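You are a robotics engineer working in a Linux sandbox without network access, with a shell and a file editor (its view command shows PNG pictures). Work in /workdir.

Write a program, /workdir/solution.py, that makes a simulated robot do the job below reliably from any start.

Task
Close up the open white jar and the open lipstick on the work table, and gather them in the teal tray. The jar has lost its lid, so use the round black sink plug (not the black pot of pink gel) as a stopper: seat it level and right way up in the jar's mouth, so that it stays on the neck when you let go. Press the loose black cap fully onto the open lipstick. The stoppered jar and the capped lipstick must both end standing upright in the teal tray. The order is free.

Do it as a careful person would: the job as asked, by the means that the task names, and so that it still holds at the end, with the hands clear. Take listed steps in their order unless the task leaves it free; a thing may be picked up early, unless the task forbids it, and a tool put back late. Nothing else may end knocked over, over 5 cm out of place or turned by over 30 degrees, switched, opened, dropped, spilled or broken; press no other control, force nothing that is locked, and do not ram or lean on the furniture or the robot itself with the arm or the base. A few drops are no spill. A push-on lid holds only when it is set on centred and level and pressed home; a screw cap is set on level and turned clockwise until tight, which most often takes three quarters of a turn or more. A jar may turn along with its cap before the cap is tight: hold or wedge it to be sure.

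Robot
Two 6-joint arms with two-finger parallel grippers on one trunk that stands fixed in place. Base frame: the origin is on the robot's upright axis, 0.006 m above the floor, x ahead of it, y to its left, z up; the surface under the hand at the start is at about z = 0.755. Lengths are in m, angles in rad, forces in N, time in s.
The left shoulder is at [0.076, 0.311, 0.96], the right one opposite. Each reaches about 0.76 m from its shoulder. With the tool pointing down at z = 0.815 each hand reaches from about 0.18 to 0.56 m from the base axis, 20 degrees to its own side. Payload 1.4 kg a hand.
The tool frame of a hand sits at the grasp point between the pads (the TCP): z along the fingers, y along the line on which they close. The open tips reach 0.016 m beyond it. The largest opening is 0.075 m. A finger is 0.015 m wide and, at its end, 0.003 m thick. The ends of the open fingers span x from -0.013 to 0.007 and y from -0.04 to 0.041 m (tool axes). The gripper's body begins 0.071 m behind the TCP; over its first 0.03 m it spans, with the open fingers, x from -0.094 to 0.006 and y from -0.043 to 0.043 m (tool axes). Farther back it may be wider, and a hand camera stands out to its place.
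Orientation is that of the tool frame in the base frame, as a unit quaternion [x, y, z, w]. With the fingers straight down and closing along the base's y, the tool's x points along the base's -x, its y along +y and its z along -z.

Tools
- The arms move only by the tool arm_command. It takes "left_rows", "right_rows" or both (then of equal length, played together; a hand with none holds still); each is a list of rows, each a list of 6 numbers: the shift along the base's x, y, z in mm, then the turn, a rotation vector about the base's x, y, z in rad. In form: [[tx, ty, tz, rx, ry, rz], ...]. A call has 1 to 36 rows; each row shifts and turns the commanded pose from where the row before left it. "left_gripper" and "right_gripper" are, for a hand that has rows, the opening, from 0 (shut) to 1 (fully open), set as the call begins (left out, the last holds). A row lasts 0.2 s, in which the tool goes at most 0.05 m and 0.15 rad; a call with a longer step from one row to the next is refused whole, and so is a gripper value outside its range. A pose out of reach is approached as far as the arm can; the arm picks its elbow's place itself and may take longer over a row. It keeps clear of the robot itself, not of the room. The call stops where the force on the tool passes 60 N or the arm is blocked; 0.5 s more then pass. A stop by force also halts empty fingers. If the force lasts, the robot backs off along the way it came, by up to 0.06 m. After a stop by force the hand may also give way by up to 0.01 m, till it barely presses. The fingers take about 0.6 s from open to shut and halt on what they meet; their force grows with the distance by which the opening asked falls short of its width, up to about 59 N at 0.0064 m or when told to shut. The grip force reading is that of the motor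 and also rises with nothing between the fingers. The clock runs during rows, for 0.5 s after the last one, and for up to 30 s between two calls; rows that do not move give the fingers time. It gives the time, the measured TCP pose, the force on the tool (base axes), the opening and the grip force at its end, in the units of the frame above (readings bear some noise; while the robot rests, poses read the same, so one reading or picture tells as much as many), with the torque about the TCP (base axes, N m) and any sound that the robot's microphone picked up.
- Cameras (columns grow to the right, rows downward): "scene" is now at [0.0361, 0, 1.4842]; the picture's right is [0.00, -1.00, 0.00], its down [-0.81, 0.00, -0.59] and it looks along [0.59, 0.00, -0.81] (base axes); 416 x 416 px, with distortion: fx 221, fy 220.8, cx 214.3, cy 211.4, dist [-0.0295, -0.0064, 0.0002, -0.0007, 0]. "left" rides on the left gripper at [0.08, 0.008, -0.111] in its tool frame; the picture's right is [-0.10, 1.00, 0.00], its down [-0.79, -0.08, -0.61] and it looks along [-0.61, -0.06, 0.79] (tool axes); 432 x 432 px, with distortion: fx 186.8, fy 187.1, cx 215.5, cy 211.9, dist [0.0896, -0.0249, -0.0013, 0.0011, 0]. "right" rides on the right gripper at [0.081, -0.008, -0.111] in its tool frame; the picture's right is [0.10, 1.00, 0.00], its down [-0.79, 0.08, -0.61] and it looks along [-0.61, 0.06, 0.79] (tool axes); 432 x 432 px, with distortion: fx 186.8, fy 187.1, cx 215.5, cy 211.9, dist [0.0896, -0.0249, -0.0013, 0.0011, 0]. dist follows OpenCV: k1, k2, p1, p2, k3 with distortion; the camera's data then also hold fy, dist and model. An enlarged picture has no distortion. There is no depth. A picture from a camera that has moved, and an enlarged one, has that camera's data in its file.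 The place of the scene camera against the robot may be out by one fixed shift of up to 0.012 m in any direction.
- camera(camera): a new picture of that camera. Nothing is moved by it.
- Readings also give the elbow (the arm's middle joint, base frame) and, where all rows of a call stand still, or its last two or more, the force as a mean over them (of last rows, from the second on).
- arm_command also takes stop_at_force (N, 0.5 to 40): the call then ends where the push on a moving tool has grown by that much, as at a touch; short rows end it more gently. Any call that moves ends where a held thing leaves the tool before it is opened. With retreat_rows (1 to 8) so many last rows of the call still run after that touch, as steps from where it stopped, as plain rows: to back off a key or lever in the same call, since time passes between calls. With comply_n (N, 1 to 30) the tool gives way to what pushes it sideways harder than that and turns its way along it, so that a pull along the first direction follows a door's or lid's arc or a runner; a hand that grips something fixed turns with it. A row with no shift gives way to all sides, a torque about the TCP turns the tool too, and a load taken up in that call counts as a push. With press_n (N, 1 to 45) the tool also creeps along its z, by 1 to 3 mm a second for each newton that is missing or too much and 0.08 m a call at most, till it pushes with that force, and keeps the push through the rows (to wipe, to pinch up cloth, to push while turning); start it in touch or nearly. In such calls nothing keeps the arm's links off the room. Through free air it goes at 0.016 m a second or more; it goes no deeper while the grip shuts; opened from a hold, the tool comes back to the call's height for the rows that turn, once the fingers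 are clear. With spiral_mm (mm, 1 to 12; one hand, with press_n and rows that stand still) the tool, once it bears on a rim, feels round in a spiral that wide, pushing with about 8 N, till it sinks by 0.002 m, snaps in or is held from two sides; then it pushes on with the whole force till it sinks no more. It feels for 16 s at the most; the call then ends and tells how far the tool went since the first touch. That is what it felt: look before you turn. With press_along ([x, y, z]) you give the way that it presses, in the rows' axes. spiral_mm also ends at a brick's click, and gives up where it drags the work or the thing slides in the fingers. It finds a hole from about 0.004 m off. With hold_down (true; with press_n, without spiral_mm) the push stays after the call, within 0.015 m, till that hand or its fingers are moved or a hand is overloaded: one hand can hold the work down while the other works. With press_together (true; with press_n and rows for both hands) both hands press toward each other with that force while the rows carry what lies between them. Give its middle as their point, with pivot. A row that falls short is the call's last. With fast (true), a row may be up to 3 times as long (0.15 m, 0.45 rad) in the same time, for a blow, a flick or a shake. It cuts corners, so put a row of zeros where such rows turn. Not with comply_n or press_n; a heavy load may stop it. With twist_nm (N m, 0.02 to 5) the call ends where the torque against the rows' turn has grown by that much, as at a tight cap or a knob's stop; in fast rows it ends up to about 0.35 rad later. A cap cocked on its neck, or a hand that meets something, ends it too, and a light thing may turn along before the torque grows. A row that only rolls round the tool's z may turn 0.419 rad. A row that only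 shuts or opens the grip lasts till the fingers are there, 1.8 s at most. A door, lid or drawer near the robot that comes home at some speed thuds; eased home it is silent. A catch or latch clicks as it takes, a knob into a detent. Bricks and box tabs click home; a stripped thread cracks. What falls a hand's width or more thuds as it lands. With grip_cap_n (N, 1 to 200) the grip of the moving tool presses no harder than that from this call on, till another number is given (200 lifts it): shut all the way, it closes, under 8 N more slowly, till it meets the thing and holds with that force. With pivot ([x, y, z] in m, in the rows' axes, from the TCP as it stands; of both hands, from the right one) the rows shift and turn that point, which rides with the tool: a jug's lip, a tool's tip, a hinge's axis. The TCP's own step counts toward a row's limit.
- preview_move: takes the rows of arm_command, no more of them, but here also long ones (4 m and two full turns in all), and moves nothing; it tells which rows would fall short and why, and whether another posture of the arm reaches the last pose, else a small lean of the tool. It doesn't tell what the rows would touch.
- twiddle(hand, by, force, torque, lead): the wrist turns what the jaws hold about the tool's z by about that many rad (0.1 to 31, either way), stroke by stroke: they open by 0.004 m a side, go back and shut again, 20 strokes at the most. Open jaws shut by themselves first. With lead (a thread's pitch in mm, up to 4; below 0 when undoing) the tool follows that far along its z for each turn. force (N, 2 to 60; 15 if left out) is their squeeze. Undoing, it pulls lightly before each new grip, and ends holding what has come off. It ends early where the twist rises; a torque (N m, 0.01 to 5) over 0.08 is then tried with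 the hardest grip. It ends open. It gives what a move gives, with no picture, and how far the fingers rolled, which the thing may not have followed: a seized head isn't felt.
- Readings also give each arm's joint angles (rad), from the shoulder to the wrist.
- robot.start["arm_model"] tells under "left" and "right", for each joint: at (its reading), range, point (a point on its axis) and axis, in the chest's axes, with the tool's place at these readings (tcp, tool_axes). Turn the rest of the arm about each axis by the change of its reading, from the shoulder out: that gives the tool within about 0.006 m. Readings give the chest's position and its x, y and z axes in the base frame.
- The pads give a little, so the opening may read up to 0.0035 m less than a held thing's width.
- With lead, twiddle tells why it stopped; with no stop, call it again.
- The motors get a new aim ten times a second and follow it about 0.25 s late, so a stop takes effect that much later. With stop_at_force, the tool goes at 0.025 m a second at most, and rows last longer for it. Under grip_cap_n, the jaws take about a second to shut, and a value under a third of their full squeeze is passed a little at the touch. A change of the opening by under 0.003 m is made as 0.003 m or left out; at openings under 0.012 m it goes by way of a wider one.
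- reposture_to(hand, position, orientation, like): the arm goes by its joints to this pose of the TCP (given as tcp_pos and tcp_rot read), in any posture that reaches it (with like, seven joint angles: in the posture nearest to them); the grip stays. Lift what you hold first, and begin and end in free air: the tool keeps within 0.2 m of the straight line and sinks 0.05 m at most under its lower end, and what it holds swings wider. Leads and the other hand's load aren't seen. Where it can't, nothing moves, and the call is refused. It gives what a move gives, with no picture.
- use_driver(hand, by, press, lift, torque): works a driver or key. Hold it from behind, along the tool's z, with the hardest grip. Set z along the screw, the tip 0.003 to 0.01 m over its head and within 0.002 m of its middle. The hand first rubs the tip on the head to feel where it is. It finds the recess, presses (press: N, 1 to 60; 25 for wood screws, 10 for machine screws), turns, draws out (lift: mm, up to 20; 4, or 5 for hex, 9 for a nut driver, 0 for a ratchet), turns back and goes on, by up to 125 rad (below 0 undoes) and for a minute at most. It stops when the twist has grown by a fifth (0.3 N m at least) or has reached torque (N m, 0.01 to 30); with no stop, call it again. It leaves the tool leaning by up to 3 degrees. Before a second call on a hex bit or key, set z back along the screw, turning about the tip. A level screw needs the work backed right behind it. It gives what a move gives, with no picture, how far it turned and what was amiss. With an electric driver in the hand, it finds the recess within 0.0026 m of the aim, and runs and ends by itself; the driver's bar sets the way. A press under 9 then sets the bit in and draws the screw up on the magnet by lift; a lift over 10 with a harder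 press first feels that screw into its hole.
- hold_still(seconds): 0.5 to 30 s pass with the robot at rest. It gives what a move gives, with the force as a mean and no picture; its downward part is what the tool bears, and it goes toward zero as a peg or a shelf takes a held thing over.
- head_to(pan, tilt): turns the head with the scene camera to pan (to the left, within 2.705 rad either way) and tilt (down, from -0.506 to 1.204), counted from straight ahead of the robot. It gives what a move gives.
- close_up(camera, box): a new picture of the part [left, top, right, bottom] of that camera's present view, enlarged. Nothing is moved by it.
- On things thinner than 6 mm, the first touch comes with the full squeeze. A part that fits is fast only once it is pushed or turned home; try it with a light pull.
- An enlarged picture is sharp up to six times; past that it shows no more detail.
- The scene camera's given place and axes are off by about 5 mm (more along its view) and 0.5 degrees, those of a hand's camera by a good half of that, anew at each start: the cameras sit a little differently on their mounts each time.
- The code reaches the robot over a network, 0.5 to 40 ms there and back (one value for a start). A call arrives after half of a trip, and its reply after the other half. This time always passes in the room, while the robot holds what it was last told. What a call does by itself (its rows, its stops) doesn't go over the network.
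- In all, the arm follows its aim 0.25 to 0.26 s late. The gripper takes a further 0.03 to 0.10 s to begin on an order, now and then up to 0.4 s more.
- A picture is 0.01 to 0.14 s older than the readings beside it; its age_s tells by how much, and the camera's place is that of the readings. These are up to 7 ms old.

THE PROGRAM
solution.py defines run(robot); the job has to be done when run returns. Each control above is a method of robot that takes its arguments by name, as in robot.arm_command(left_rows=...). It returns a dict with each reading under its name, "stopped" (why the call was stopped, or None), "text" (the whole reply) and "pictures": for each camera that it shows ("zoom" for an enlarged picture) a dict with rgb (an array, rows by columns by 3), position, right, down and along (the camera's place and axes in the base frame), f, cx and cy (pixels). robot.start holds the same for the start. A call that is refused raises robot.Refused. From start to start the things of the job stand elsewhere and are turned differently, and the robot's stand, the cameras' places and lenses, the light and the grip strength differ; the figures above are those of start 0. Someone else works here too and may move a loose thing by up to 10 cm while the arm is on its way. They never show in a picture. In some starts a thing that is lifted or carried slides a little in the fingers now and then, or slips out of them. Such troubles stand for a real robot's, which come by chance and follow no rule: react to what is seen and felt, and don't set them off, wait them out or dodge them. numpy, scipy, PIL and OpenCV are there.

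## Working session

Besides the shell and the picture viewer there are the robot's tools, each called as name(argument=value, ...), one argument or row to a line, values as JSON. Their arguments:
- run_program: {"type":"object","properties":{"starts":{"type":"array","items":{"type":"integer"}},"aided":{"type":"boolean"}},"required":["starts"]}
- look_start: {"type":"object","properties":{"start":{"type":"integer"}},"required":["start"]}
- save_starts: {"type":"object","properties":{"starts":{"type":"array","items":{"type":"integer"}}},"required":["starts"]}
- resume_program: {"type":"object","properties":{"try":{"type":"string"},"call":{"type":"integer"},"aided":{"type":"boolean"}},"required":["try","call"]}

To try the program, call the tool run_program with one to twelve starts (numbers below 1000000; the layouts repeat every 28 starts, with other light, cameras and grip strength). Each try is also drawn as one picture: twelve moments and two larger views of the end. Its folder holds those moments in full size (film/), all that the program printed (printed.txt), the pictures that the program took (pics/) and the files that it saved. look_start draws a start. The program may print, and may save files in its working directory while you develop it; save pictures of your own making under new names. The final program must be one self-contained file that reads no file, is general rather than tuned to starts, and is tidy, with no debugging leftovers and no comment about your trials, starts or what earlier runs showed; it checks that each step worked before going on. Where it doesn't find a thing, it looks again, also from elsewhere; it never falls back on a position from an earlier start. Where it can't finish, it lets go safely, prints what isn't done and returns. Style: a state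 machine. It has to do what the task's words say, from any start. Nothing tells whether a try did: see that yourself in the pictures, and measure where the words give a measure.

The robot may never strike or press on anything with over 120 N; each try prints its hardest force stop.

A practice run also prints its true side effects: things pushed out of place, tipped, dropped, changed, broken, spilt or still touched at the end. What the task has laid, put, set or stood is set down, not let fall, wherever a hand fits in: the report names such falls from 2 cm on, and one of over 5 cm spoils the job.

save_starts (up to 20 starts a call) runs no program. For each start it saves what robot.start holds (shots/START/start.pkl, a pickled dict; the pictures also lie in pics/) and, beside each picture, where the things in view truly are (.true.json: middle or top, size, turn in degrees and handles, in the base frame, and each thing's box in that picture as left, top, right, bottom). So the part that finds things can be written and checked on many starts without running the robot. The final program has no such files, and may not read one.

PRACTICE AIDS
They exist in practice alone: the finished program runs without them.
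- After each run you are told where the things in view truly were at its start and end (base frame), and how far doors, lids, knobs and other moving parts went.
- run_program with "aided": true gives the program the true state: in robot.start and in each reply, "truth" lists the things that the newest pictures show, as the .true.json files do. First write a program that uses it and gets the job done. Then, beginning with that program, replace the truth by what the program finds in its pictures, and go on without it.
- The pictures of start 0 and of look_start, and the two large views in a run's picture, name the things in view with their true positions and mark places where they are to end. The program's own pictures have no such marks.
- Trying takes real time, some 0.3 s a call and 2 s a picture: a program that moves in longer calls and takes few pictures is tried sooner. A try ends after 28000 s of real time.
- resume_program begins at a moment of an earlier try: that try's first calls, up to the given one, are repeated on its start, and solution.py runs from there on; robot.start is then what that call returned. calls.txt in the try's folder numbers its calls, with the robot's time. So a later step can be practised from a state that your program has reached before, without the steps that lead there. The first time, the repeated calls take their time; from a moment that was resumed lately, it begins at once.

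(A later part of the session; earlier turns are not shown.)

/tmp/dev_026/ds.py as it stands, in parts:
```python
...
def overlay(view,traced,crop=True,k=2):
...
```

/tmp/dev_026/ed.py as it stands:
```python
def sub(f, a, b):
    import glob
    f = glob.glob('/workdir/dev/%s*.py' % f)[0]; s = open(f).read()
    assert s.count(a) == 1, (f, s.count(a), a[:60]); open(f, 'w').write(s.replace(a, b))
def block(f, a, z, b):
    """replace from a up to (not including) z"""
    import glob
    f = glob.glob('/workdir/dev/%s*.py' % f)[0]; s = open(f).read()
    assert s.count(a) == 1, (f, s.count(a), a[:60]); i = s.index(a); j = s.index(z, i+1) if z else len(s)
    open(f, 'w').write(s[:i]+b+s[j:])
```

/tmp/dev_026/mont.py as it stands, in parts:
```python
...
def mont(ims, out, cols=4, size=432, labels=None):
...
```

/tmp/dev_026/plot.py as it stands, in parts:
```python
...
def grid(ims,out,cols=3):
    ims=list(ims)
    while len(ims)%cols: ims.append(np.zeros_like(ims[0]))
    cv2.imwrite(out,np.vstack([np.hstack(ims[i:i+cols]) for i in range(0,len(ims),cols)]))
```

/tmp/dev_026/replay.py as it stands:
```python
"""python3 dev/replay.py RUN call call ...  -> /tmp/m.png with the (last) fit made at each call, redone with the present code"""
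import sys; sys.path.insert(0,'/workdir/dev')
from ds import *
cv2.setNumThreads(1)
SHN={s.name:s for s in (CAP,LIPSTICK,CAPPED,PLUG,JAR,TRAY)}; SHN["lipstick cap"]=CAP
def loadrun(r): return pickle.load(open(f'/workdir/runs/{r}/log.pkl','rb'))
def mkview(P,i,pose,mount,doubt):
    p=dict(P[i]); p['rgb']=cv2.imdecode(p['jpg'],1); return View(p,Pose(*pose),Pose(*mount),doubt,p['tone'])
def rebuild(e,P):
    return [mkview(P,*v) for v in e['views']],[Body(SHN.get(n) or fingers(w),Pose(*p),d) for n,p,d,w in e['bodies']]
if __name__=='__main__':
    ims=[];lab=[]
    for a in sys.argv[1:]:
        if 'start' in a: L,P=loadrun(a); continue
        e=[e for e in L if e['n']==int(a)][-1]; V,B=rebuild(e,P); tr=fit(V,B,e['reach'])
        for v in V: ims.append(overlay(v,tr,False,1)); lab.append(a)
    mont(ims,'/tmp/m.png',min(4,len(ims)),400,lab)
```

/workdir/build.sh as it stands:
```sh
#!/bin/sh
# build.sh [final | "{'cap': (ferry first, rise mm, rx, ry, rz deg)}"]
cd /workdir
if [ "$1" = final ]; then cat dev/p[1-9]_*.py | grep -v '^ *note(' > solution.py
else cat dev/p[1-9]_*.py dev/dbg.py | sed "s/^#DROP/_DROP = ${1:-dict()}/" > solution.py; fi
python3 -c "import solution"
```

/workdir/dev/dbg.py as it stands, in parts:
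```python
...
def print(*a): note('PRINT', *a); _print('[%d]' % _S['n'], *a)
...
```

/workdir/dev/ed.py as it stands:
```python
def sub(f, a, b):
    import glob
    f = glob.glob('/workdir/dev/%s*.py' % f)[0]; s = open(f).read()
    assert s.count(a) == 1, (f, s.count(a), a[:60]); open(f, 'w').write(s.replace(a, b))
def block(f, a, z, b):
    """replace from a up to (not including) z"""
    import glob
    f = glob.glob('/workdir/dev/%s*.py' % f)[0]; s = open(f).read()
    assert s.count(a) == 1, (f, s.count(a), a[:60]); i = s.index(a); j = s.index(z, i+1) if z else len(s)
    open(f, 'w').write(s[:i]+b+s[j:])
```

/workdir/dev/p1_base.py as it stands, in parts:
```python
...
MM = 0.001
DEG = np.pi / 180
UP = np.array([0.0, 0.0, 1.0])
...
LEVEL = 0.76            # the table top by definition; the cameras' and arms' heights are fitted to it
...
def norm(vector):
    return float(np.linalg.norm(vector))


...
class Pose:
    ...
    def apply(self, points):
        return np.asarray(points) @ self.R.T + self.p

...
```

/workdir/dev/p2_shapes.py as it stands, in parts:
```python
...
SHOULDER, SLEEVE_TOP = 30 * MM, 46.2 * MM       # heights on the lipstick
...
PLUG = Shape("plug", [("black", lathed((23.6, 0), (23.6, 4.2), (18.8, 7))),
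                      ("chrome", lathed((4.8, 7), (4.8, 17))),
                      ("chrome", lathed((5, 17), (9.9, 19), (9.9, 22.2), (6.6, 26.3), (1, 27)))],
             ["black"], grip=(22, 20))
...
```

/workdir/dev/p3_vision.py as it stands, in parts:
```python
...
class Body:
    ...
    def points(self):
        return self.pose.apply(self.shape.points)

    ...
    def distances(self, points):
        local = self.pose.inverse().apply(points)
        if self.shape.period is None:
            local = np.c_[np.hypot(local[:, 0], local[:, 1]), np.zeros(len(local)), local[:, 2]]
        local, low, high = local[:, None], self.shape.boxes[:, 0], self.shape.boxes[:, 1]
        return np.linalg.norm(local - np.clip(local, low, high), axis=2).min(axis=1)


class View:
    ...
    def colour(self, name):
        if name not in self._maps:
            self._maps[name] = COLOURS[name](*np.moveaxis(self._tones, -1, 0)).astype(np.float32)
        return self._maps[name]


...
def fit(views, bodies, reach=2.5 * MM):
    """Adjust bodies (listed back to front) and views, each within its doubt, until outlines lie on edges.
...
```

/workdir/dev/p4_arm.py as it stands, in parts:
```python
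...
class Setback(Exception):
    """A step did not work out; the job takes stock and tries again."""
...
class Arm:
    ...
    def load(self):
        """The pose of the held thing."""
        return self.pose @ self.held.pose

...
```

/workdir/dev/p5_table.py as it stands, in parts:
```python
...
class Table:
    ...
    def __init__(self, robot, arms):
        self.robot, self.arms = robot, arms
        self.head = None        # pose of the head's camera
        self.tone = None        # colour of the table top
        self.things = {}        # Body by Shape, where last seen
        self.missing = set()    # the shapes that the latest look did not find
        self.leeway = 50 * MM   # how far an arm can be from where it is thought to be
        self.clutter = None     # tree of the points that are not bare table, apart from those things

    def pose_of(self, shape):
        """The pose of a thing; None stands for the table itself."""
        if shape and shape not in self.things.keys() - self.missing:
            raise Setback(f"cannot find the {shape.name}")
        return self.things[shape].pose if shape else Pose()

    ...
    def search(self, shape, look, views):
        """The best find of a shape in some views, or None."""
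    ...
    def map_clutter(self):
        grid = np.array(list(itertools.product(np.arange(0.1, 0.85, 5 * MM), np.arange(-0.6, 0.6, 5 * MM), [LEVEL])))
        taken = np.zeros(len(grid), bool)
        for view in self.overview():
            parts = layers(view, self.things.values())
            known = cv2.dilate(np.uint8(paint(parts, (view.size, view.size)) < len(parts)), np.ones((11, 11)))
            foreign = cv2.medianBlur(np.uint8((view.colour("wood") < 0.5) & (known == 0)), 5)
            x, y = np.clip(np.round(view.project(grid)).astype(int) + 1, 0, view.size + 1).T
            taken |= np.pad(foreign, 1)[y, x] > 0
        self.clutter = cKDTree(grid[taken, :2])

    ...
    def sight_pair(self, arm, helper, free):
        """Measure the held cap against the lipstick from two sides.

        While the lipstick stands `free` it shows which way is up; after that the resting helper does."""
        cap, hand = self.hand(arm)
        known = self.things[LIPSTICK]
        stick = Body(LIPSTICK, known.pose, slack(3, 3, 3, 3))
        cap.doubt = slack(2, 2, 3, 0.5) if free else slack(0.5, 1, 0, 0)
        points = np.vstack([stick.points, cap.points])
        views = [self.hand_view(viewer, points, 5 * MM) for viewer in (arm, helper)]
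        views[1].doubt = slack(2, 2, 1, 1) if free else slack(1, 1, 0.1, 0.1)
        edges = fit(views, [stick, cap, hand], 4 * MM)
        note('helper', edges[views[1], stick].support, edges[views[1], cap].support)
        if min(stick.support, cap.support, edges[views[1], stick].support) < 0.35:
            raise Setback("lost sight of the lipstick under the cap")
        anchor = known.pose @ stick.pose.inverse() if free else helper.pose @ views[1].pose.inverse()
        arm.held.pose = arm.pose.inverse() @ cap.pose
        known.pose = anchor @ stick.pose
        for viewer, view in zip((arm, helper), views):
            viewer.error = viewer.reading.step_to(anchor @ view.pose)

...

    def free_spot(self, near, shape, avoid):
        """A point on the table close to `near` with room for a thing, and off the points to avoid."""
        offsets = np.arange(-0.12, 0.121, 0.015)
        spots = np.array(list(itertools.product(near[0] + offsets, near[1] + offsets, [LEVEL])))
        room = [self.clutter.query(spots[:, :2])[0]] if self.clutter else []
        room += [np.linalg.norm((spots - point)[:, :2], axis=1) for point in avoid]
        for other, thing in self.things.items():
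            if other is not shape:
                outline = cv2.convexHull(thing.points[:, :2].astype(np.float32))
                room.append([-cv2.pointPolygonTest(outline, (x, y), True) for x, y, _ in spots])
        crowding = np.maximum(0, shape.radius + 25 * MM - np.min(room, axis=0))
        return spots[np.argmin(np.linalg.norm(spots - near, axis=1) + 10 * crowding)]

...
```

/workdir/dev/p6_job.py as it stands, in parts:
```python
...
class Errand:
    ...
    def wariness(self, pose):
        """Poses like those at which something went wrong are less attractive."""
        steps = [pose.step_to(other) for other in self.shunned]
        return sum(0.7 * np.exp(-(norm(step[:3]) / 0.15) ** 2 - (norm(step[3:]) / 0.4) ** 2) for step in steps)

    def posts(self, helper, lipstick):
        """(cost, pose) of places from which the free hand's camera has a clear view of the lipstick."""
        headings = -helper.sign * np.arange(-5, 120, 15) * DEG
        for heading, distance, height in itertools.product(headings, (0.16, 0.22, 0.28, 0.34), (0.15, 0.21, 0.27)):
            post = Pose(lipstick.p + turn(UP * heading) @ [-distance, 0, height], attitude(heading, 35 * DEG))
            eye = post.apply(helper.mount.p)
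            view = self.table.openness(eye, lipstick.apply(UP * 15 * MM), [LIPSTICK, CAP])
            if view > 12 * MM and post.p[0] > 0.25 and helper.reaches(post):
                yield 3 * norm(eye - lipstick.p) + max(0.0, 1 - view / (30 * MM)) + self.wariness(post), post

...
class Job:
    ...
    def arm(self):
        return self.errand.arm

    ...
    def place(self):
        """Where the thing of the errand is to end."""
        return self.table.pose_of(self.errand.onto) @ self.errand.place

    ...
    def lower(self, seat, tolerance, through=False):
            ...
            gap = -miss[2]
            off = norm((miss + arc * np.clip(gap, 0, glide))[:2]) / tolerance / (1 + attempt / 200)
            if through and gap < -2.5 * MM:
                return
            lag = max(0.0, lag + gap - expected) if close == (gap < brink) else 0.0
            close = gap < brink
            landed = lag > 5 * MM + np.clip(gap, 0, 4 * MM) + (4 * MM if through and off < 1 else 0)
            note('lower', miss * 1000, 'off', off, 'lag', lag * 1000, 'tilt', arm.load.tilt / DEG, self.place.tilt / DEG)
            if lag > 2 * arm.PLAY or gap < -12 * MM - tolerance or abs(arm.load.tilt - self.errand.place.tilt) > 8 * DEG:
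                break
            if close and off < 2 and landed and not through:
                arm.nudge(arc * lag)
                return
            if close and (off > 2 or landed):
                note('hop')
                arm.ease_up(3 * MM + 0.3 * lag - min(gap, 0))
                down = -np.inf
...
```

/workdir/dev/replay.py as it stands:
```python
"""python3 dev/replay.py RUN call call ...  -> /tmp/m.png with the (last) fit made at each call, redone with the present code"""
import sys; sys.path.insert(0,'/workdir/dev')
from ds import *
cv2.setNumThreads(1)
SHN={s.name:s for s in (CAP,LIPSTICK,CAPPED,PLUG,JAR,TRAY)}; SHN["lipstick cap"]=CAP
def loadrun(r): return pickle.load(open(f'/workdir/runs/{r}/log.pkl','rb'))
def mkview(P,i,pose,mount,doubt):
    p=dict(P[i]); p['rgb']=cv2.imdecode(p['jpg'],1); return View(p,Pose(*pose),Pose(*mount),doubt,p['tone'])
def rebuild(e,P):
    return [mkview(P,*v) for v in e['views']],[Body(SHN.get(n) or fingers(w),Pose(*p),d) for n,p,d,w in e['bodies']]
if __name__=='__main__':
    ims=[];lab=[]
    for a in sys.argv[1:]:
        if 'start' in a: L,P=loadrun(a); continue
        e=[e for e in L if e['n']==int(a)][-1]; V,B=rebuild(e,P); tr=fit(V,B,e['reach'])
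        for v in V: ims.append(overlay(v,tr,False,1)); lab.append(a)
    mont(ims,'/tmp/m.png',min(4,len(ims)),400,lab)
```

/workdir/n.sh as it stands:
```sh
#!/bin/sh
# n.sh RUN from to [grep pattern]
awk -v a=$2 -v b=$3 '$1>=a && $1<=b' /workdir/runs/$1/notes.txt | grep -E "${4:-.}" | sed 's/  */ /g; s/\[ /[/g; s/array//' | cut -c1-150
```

View /tmp/m.png

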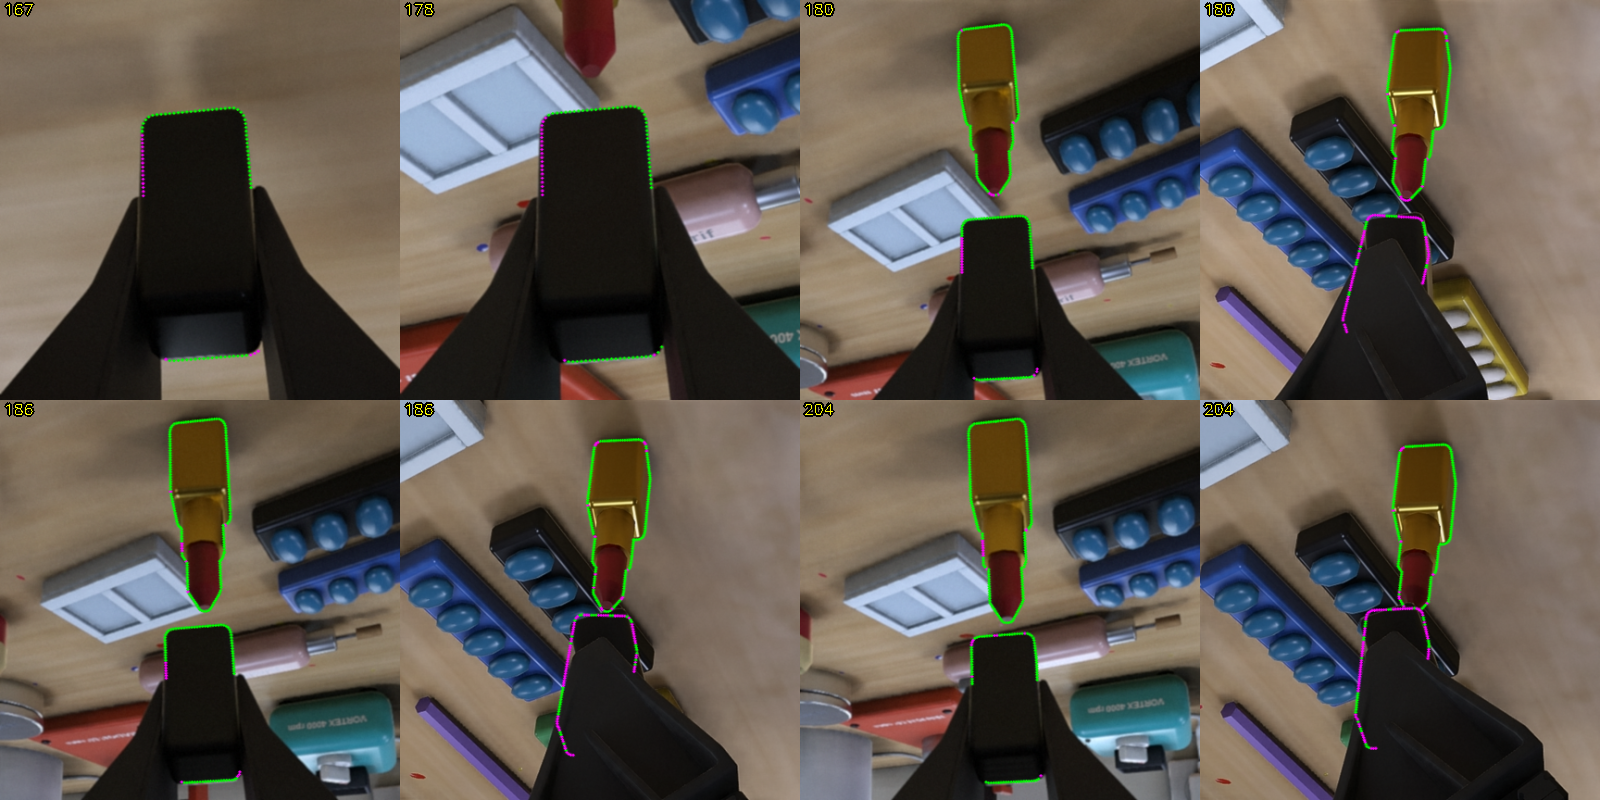

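```bash
cd /workdir && export OMP_NUM_THREADS=1 && ./n.sh 036_start32 15 135 "calib|sight|load|ERRAND" | cut -c1-120; ./n.sh 036_start32 174 190 "helper|sight"; ./n.sh 036_start32 566 640 "helper|sight|load" | head -12; grep -h calib runs/03*/notes.txt | awk '{print $4,$5,$6,$7,$8,$9,$10}' | sort -u | head -30; python3 dev/replay.py 036_start32 147 151 160 $(./n.sh 036_start32 15 135 calib | awk '{print $1}')
```

```text
 24 ERRAND cap to open lipstick left [(-5, 22, 55), (-21, 22, 55)]
 27 calib finger m0.28 s0.79 [79.6 8.9 -112.1]
 29 sight left cap m0.87 s0.68 err [-23.9 23.2 5. 0.2 -3.4 3.5] d [-23.9 23.2 5. 0.2 -3.4 3.5]
 32 sight left cap m0.90 s0.76 err [-14.4 23. 8.3 -0.3 -2.5 -2. ] d [9.4 -0.2 3.2 -0.5 0.8 -5.5]
 35 sight left cap m0.83 s0.77 err [-6.6 19.2 1. -0.1 -2.5 -3.8] d [7.8 -3.8 -7.3 0.2 -0. -1.9]
 38 sight left cap m0.72 s0.73 err [-10.2 20.8 0.4 0. -2.6 -7.1] d [-3.6 1.6 -0.6 0.1 -0. -3.3]
 43 sight left cap m0.84 s0.68 err [-7.7 19.2 0.7 0.2 -2.6 -5.9] d [2.5 -1.6 0.3 0.2 -0. 1.2]
 47 sight left cap m0.78 s0.71 err [-8.1 18.6 -0.9 0.4 -2.6 -5.7] d [-0.5 -0.6 -1.7 0.2 -0. 0.2]
 58 load cap m0.95 s1.00 w 19.20 d [-1.9 -0.2 -0.3 -0.2 -6.2 0.3] tilt 6.44
 78 ERRAND cap to table6 left [(-87, 42, 6), (75, -42, -1)]
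 82 sight left cap m0.86 s0.86 err [-3.4 15.6 -0.1 1.1 2.7 -0.5] d [-3.4 15.6 -0.1 1.1 2.7 -0.5]
 84 sight left cap m0.88 s0.86 err [-2.5 14.8 -2.2 1.1 3. -0.3] d [1. -0.9 -2.1 0. 0.3 0.2]
 86 sight left cap m0.91 s0.88 err [-2.2 12.9 -2.6 1.1 3.1 -0.5] d [0.3 -1.9 -0.4 -0. 0.1 -0.2]
 88 sight left cap m0.90 s0.97 err [-3. 12. -2.8 1.1 3.1 -1.2] d [-0.7 -0.8 -0.1 0. 0.1 -0.7]
 93 sight left cap m0.91 s1.00 err [-2.7 11.2 -3.3 1. 3.2 -1.7] d [0.3 -0.8 -0.5 -0.1 0.1 -0.5]
 99 load cap m0.91 s1.00 w 19.60 d [-0.5 0.7 0.1 0.1 -0.2 0.5] tilt 89.86
108 load cap m0.29 s1.00 w 19.60 d [0.1 0.1 -0.1 -0. 0. -0.1] tilt 9.28
177 sight right open l m0.82 s0.96 err [-8.8 -0.5 -0.2 -1.8 -1.3 1.2] d [-8.8 -0.5 -0.2 -1.8 -1.3 1.2]
180 helper 0.91 0.24
183 helper 0.89 0.32
186 helper 0.91 0.32
189 helper 0.89 0.32
570 sight left cap m0.89 s0.78 err [-14.9 15.4 -7.9 -0.2 -2.1 4. ] d [-14.9 15.4 -7.9 -0.2 -2.1 4. ]
573 sight left cap m0.89 s0.79 err [-11.9 18. -4.4 -0.4 -1.7 3.4] d [2.9 2.6 3.5 -0.2 0.5 -0.6]
575 sight left cap m0.90 s0.84 err [-7.4 17.4 -5.8 -0.4 -1.6 1.7] d [4.5 -0.6 -1.5 -0. 0.1 -1.7]
579 sight left cap m0.84 s0.91 err [-6.4 16.1 -7.7 -0.4 -1.6 -1.1] d [1. -1.3 -1.8 0.1 0. -2.7]
582 sight left cap m0.84 s0.87 err [-6.9 16.1 -8.1 -0.3 -1.6 -3.7] d [-0.6 0. -0.4 0.1 -0. -2.7]
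588 load cap m0.95 s0.99 w 19.20 d [0.4 -0.9 -0.5 1.6 0.4 2. ] tilt 0.24
591 load cap m0.94 s1.00 w 19.20 d [-0.2 -0. 0.5 0. 0.1 0. ] tilt 1.24
592 sight left open l m0.86 s0.98 err [-8.8 11.2 -5.1 1.4 4.1 -0.6] d [-1.8 -4.9 3. 1.6 5.7 3.1]
597 sight right open l m0.80 s0.98 err [2.5 -0.6 -5.8 -1. -1.6 2.1] d [2.5 -0.6 -5.8 -1. -1.6 2.1]
598 load cap m0.94 s1.00 w 19.20 d [-0. 0. 0.1 0. -0.1 -0.1] tilt 0.81
600 helper 0.97 0.44
602 helper 0.99 0.52
m0.12 s0.70 [ 76.7 -7.5 -108.2] 
m0.17 s0.76 [ 78.5 -5.6 -108. ]
m0.17 s0.78 [ 78.5 -5.6 -108. ]
m0.19 s0.81 [ 78.6 -5.6 -108. ]
m0.21 s0.83 [ 82.9 -9.8 -111.7] 
m0.22 s0.79 [ 81.3 -6.6 -115.4] 
m0.22 s0.85 [ 78.6 3.4 -109.5] 
m0.22 s0.86 [ 78.6 3.4 -109.5] 
m0.22 s0.87 [ 78.6 3.4 -109.5] 
m0.25 s0.88 [ 74.9 7.4 -106. ]
m0.25 s0.88 [ 78.5 9.2 -108.9] 
m0.25 s0.94 [ 77. 6.7 -109.4] 
m0.26 s0.89 [ 81.6 8.1 -109.4] 
m0.26 s0.90 [ 78.8 8.7 -110.7] 
m0.26 s0.92 [ 78.8 8.7 -110.7] 
m0.26 s0.93 [ 78.7 8.7 -110.6] 
m0.27 s0.86 [ 76.7 7.9 -109.5] 
m0.28 s0.79 [ 79.6 8.9 -112.1] 
m0.28 s0.82 [ 83.1 -6.1 -114.6] 
m0.28 s0.90 [ 79.5 9.3 -112.6] 
m0.28 s0.90 [ 79.6 7.7 -111.2] 
m0.28 s0.92 [ 79.4 9.3 -112.5] 
m0.30 s0.79 [ 83.1 -6.1 -114.6] 
m0.30 s0.80 [ 83.1 -6.1 -114.6] 
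m0.30 s0.83 [ 77.2 -6.1 -111.1] 
m0.30 s0.90 [ 79.1 6.1 -112.9] 
m0.32 s0.84 [ 78.5 -8.6 -107.3] 
m0.32 s0.85 [ 78.5 -8.6 -107.3] 
m0.34 s0.89 [ 74. -7.7 -108.5] 
m0.35 s0.83 [ 81.6 -6.8 -110.4] 
```

View /tmp/m.png

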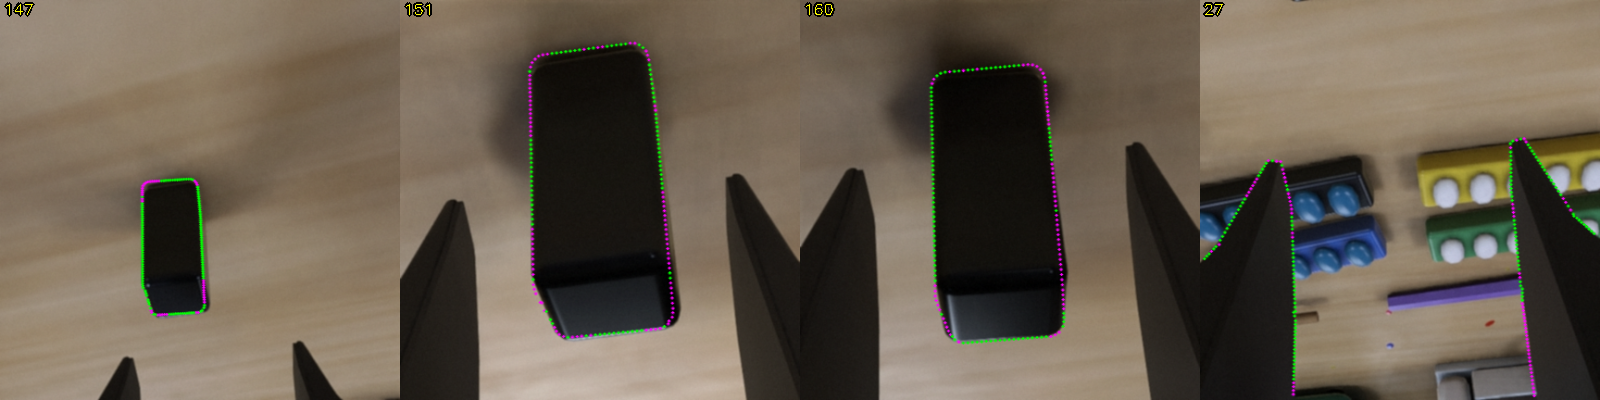

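```bash
cd /workdir && export OMP_NUM_THREADS=1 && cat > dev/capq.py <<'E'
"""per run: supports and pitch errors of the first cap errand"""
import sys,glob,re,numpy as np
for d in sum([sorted(glob.glob('/workdir/runs/%s_start*'%a)) for a in sys.argv[1:]],[]):
    o=[];H=[];tc=0
    for l in open(d+'/notes.txt'):
        w=l.split()
        if len(w)<2: continue
        if 'thread_cap' in l or 'SABOTAGE' in l: break
        if w[1]=='true' and (m:=re.search(r'cap [-\d ]+y\S+ t(\d+)',l)): tc=int(m[1])
        if w[1]=='sight' and 'err' in l: o.append('%s%s/%.0f'%(w[3][0],re.search(r' s([\d.]+)',l)[1][1:],float(re.search(r'err \[(.*?)\]',l)[1].split()[4])))
        if w[1]=='load': o.append('L%s/%.0f'%(re.search(r' s([\d.]+)',l)[1][1:],float(re.search(r' d \[(.*?)\]',l)[1].split()[4])))
        if w[1]=='pair' and len(H)<3: o.append('P%.0f'%float(re.search(r' d \[(.*?)\]',l)[1].split()[4]))
        if w[1]=='helper': H.append(float(w[3]))
    print(d.split('/')[-1].replace('start',''),*o,'H',*H[:1],H and min(H),'tilt',tc)
E
python3 dev/capq.py 021 026 029 035 036
```

```text
021_10 c.94/1 c.94/1 c.89/1 c.89/1 L.00/-1 L.99/-0 o.96/2 o.90/3 L.00/-0 P1 P-1 H 0.92 0.75 tilt 1
021_11 c.95/-1 c.94/-1 c.83/-1 c.82/-1 L.00/-2 L.00/-2 o.98/2 o.99/-1 L.00/-1 P2 P0 H 0.98 0.94 tilt 2
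021_13 c.83/-5 c.81/-5 c.84/-5 c.81/-5 c.84/-5 c.87/-5 L.00/-2 L.96/-1 o.78/0 o.94/-3 L.00/-1 P2 P-0 H 0.71 0.71 tilt 1
021_14 c.93/-1 c.93/-1 c.84/-1 c.85/-1 L.98/-3 L.00/1 o.96/-1 o.94/-4 L.00/0 P1 P0 H 0.97 0.92 tilt 1
021_15 c.91/3 c.82/3 c.82/3 c.88/3 L.00/-2 L.00/-1 o.84/3 o.95/-0 L.00/-1 P3 P1 H 0.93 0.9 tilt 2
021_16 c.94/-4 c.91/-4 c.87/-4 c.89/-4 L.00/-3 L.00/-2 o.98/-1 o.80/1 L.00/-1 P2 P0 H 0.97 0.93 tilt 2
021_17 c.89/-7 c.95/-7 c.81/-7 c.80/-7 c.74/-7 L.00/-4 L.00/-2 o.99/-4 o.98/-1 L.99/-1 P4 P1 H 0.79 0.79 tilt 2
021_18 c.91/-3 c.74/-3 c.92/-3 c.90/-3 L.00/-3 L.00/-1 o.98/-2 o.96/2 L.00/-1 P2 P0 H 0.99 0.96 tilt 1
021_19 c.82/-5 c.70/-5 c.68/-5 L.00/-4 L.00/-2 o.99/0 o.99/3 L.00/-0 P0 P-0 H 0.98 0.64 tilt 10
021_9 c.91/-6 c.92/-6 c.76/-6 c.82/-6 L.00/-3 L.99/-0 o.98/-4 o.97/-2 L.00/-1 P1 P0 H 0.86 0.86 tilt 3
026_0 c.86/-7 c.82/-7 c.82/-7 c.77/-7 L.97/-4 L.99/1 o.96/-3 o.99/-1 L.94/-1 P-1 P0 H 0.82 0.82 tilt 1
026_20 c.93/-4 c.90/-4 c.89/-4 c.86/-4 L.00/-3 L.00/-1 o.99/-1 o.92/-1 L.00/-0 P1 P-0 H 1.0 0.67 tilt 1
026_21 c.90/-4 c.86/-4 c.98/-4 c.73/-4 L.00/-3 L.00/-1 o.99/-1 o.98/-1 L.00/-2 P3 P-0 H 0.94 0.92 tilt 2
026_22 c.95/0 c.95/0 c.81/0 c.81/0 L.00/-3 L.00/-1 o.99/2 o.99/2 L.00/1 P1 P0 H 0.89 0.89 tilt 0
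026_23 c.93/-4 c.95/-4 c.96/-3 c.92/-3 L.97/-3 L.00/-0 o.99/-1 o.94/1 L.00/-0 P1 P0 H 0.75 0.75 tilt 4
026_24 c.90/-5 c.90/-5 c.86/-5 c.75/-5 L.00/-3 L.00/-2 o.99/-2 o.93/-1 L.00/-1 P2 P-0 H 0.93 0.91 tilt 1
026_25 c.79/-2 c.67/-1 c.68/-2 c.71/-2 c.68/-2 c.72/-2 L.88/-1 L.93/-1 o.99/6 o.96/1 L.92/-1 P-3 P-1 H 0.75 0.57 tilt 11
026_26 c.00/0 c.93/0 c.97/0 c.98/0 L.96/-2 L.00/1 o.00/-0 o.98/-1 L.00/0 P1 P1 H 0.88 0.81 tilt 1
026_6 c.92/-4 c.94/-4 c.89/-4 c.97/-4 L.00/-2 L.00/-2 o.95/-1 o.99/-0 L.00/-1 P2 P0 H 0.94 0.92 tilt 0
026_7 c.76/1 c.72/1 c.60/1 c.57/1 c.64/1 c.71/1 L.65/0 L.00/-1 o.98/-2 o.98/-2 L.00/-0 P3 P0 H 0.95 0.95 tilt 0
029_1 c.91/-0 c.00/2 c.99/2 c.00/2 L.00/-1 L.00/-1 o.93/-0 o.89/-2 L.00/-1 P4 P1 H 0.8 0.62 tilt 1
029_19 c.89/-0 c.00/2 c.99/2 c.97/2 L.00/-1 L.00/0 o.96/0 o.99/3 L.00/-0 P2 P0 H 0.92 0.84 tilt 0
035_1 c.89/-0 c.00/2 c.99/2 c.99/2 L.00/-1 L.00/-1 o.94/-0 o.84/-2 L.00/-0 P4 P1 H 0.79 0.67 tilt 1
035_12 c.90/-1 c.94/-1 c.91/-1 c.95/-1 c.95/-1 L.79/-1 L.00/-1 o.97/0 o.96/3 L.00/-1 P-0 P0 H 0.77 0.77 tilt 0
035_4 c.93/2 c.00/5 c.99/5 L.00/-1 L.00/0 o.96/4 o.99/-1 L.00/-1 P3 P-1 H 0.95 0.91 tilt 1
036_29 c.92/-1 c.94/-1 c.91/-1 c.88/-1 L.00/-2 H [] tilt 0
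036_32 c.68/-3 c.76/-2 c.77/-2 c.73/-3 c.68/-3 c.71/-3 L.00/-6 H [] tilt 2
036_47 c.89/-1 c.94/-1 c.89/-1 c.92/-1 c.97/-1 c.89/-1 L.00/-3 H [] tilt 1
```

```bash
cd /workdir && export OMP_NUM_THREADS=1 && python3 dev/capq.py 027 && cat > dev/bg.py <<'E'
import sys; sys.path.insert(0,'/workdir/dev')
from replay import *
ims=[];lab=[];R=[]
for d in sum([sorted(glob.glob('/workdir/runs/%s_start*'%a)) for a in sys.argv[1:]],[]):
    L,P=loadrun(d.split('/')[-1])
    es=[e for e in L if len(e['views'])==2]
    e=es[0]; V,B=rebuild(e,P); tr=fit(V,B,e['reach'])
    R.append((tr[V[1],B[1]].support,overlay(V[1],tr,False,1),d.split('/')[-1].replace('start','')))
R.sort(key=lambda r:r[0]); R=R[:10]
mont([r[1] for r in R],'/tmp/m.png',5,320,['%s %.2f'%(r[2],r[0]) for r in R])
E
python3 dev/bg.py 021 026 027 029 035 036
```

```text
027_19 c.82/-5 c.90/-4 c.80/-3 c.82/-3 L.00/-3 L.00/-2 o.95/0 o.99/3 L.00/-0 P1 P1 H 0.87 0.79 tilt 2
027_25 c.79/-2 c.73/-1 c.78/-1 c.80/-1 c.82/-1 c.81/-1 L.86/-2 L.92/-2 o.99/6 o.98/1 L.95/-1 P-1 P-1 H 0.59 0.59 tilt 1
```

View /tmp/m.png

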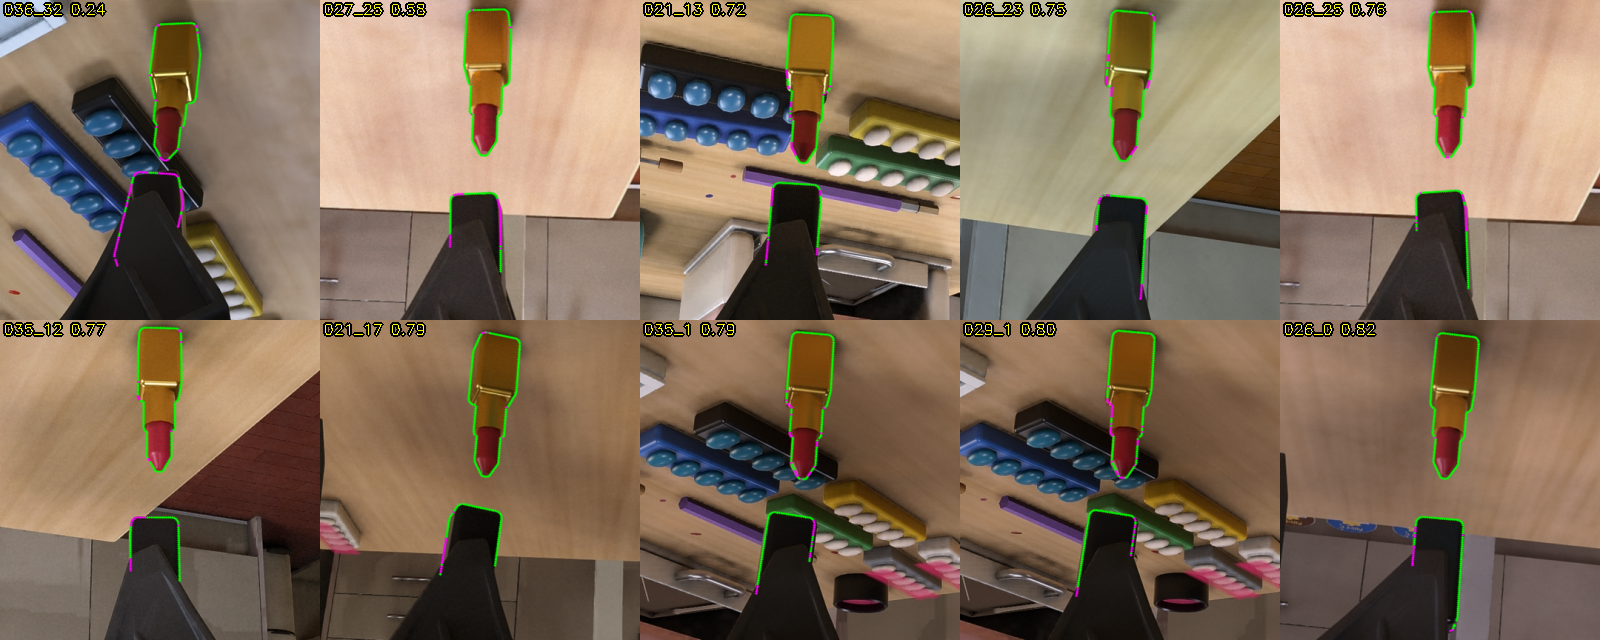

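```bash
cd /workdir && python3 - <<'E'
import sys; sys.path.insert(0,'dev')
from ed import *
sub('p5','''        self.clutter = None     # tree of the points that are not bare table, apart from those things
''','''        self.clutter = None     # tree of the points that are not bare table, apart from those things
        self.dark = None        # tree of the black ones among them
''')
sub('p5','''        taken = np.zeros(len(grid), bool)''','''        taken, black = np.zeros((2, len(grid)), bool)''')
sub('p5','''        self.clutter = cKDTree(grid[taken, :2])''','''            black |= np.pad(foreign * view.colour("black"), 1)[y, x] > 0.5
        self.clutter, self.dark = cKDTree(grid[taken, :2]), cKDTree(grid[black, :2])''')
sub('p5','''    def free_spot(self''','''    def murk(self, eye, points):
        """The share of some points that an eye sees against something black."""
        behind = eye + (points - eye) * (LEVEL - eye[2]) / (points[:, 2:] - eye[2])
        gaps = self.dark.query(behind[:, :2])[0] if self.dark else np.inf
        return np.mean(np.minimum(gaps, self.things[PLUG].distances(behind) if PLUG in self.things else np.inf) < 15 * MM)

    def free_spot(self''')
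sub('p6','''                yield 3 * norm(eye - lipstick.p) + max(0.0, 1 - view / (30 * MM)) + self.wariness(post), post''','''                murk = self.table.murk(eye, lipstick.apply(np.linspace(UP * SLEEVE_TOP, UP * 100 * MM, 12)))
                yield 3 * norm(eye - lipstick.p) + max(0.0, 1 - view / (30 * MM)) + 2 * murk + self.wariness(post), post''')
sub('p5','''        if min(stick.support, cap.support, edges[views[1], stick].support) < 0.35:
            raise Setback("lost sight of the lipstick under the cap")
''','''        if min(stick.support, cap.support, edges[views[1], stick].support) < 0.35:
            raise Setback("lost sight of the lipstick under the cap")
        if free and edges[views[1], cap].support < 0.45:
            raise Setback("no clear side view of the cap")
''')
sub('p6','''            if lag > 2 * arm.PLAY or gap < -12 * MM - tolerance or abs(arm.load.tilt - self.errand.place.tilt) > 8 * DEG:''','''            lean = max(abs(arm.load.tilt - self.errand.place.tilt), self.table.pose_of(self.errand.onto).tilt)
            if lag > 2 * arm.PLAY or gap < -12 * MM - tolerance or lean > 8 * DEG:''')
E
./build.sh; grep -h " lower " runs/02[167]_*/notes.txt runs/029*/notes.txt | awk '{print int($NF)}' | sort -n | uniq -c | tr '\n' ';'
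```

```text
   1957 0;     35 1;      2 2;     13 90;
```

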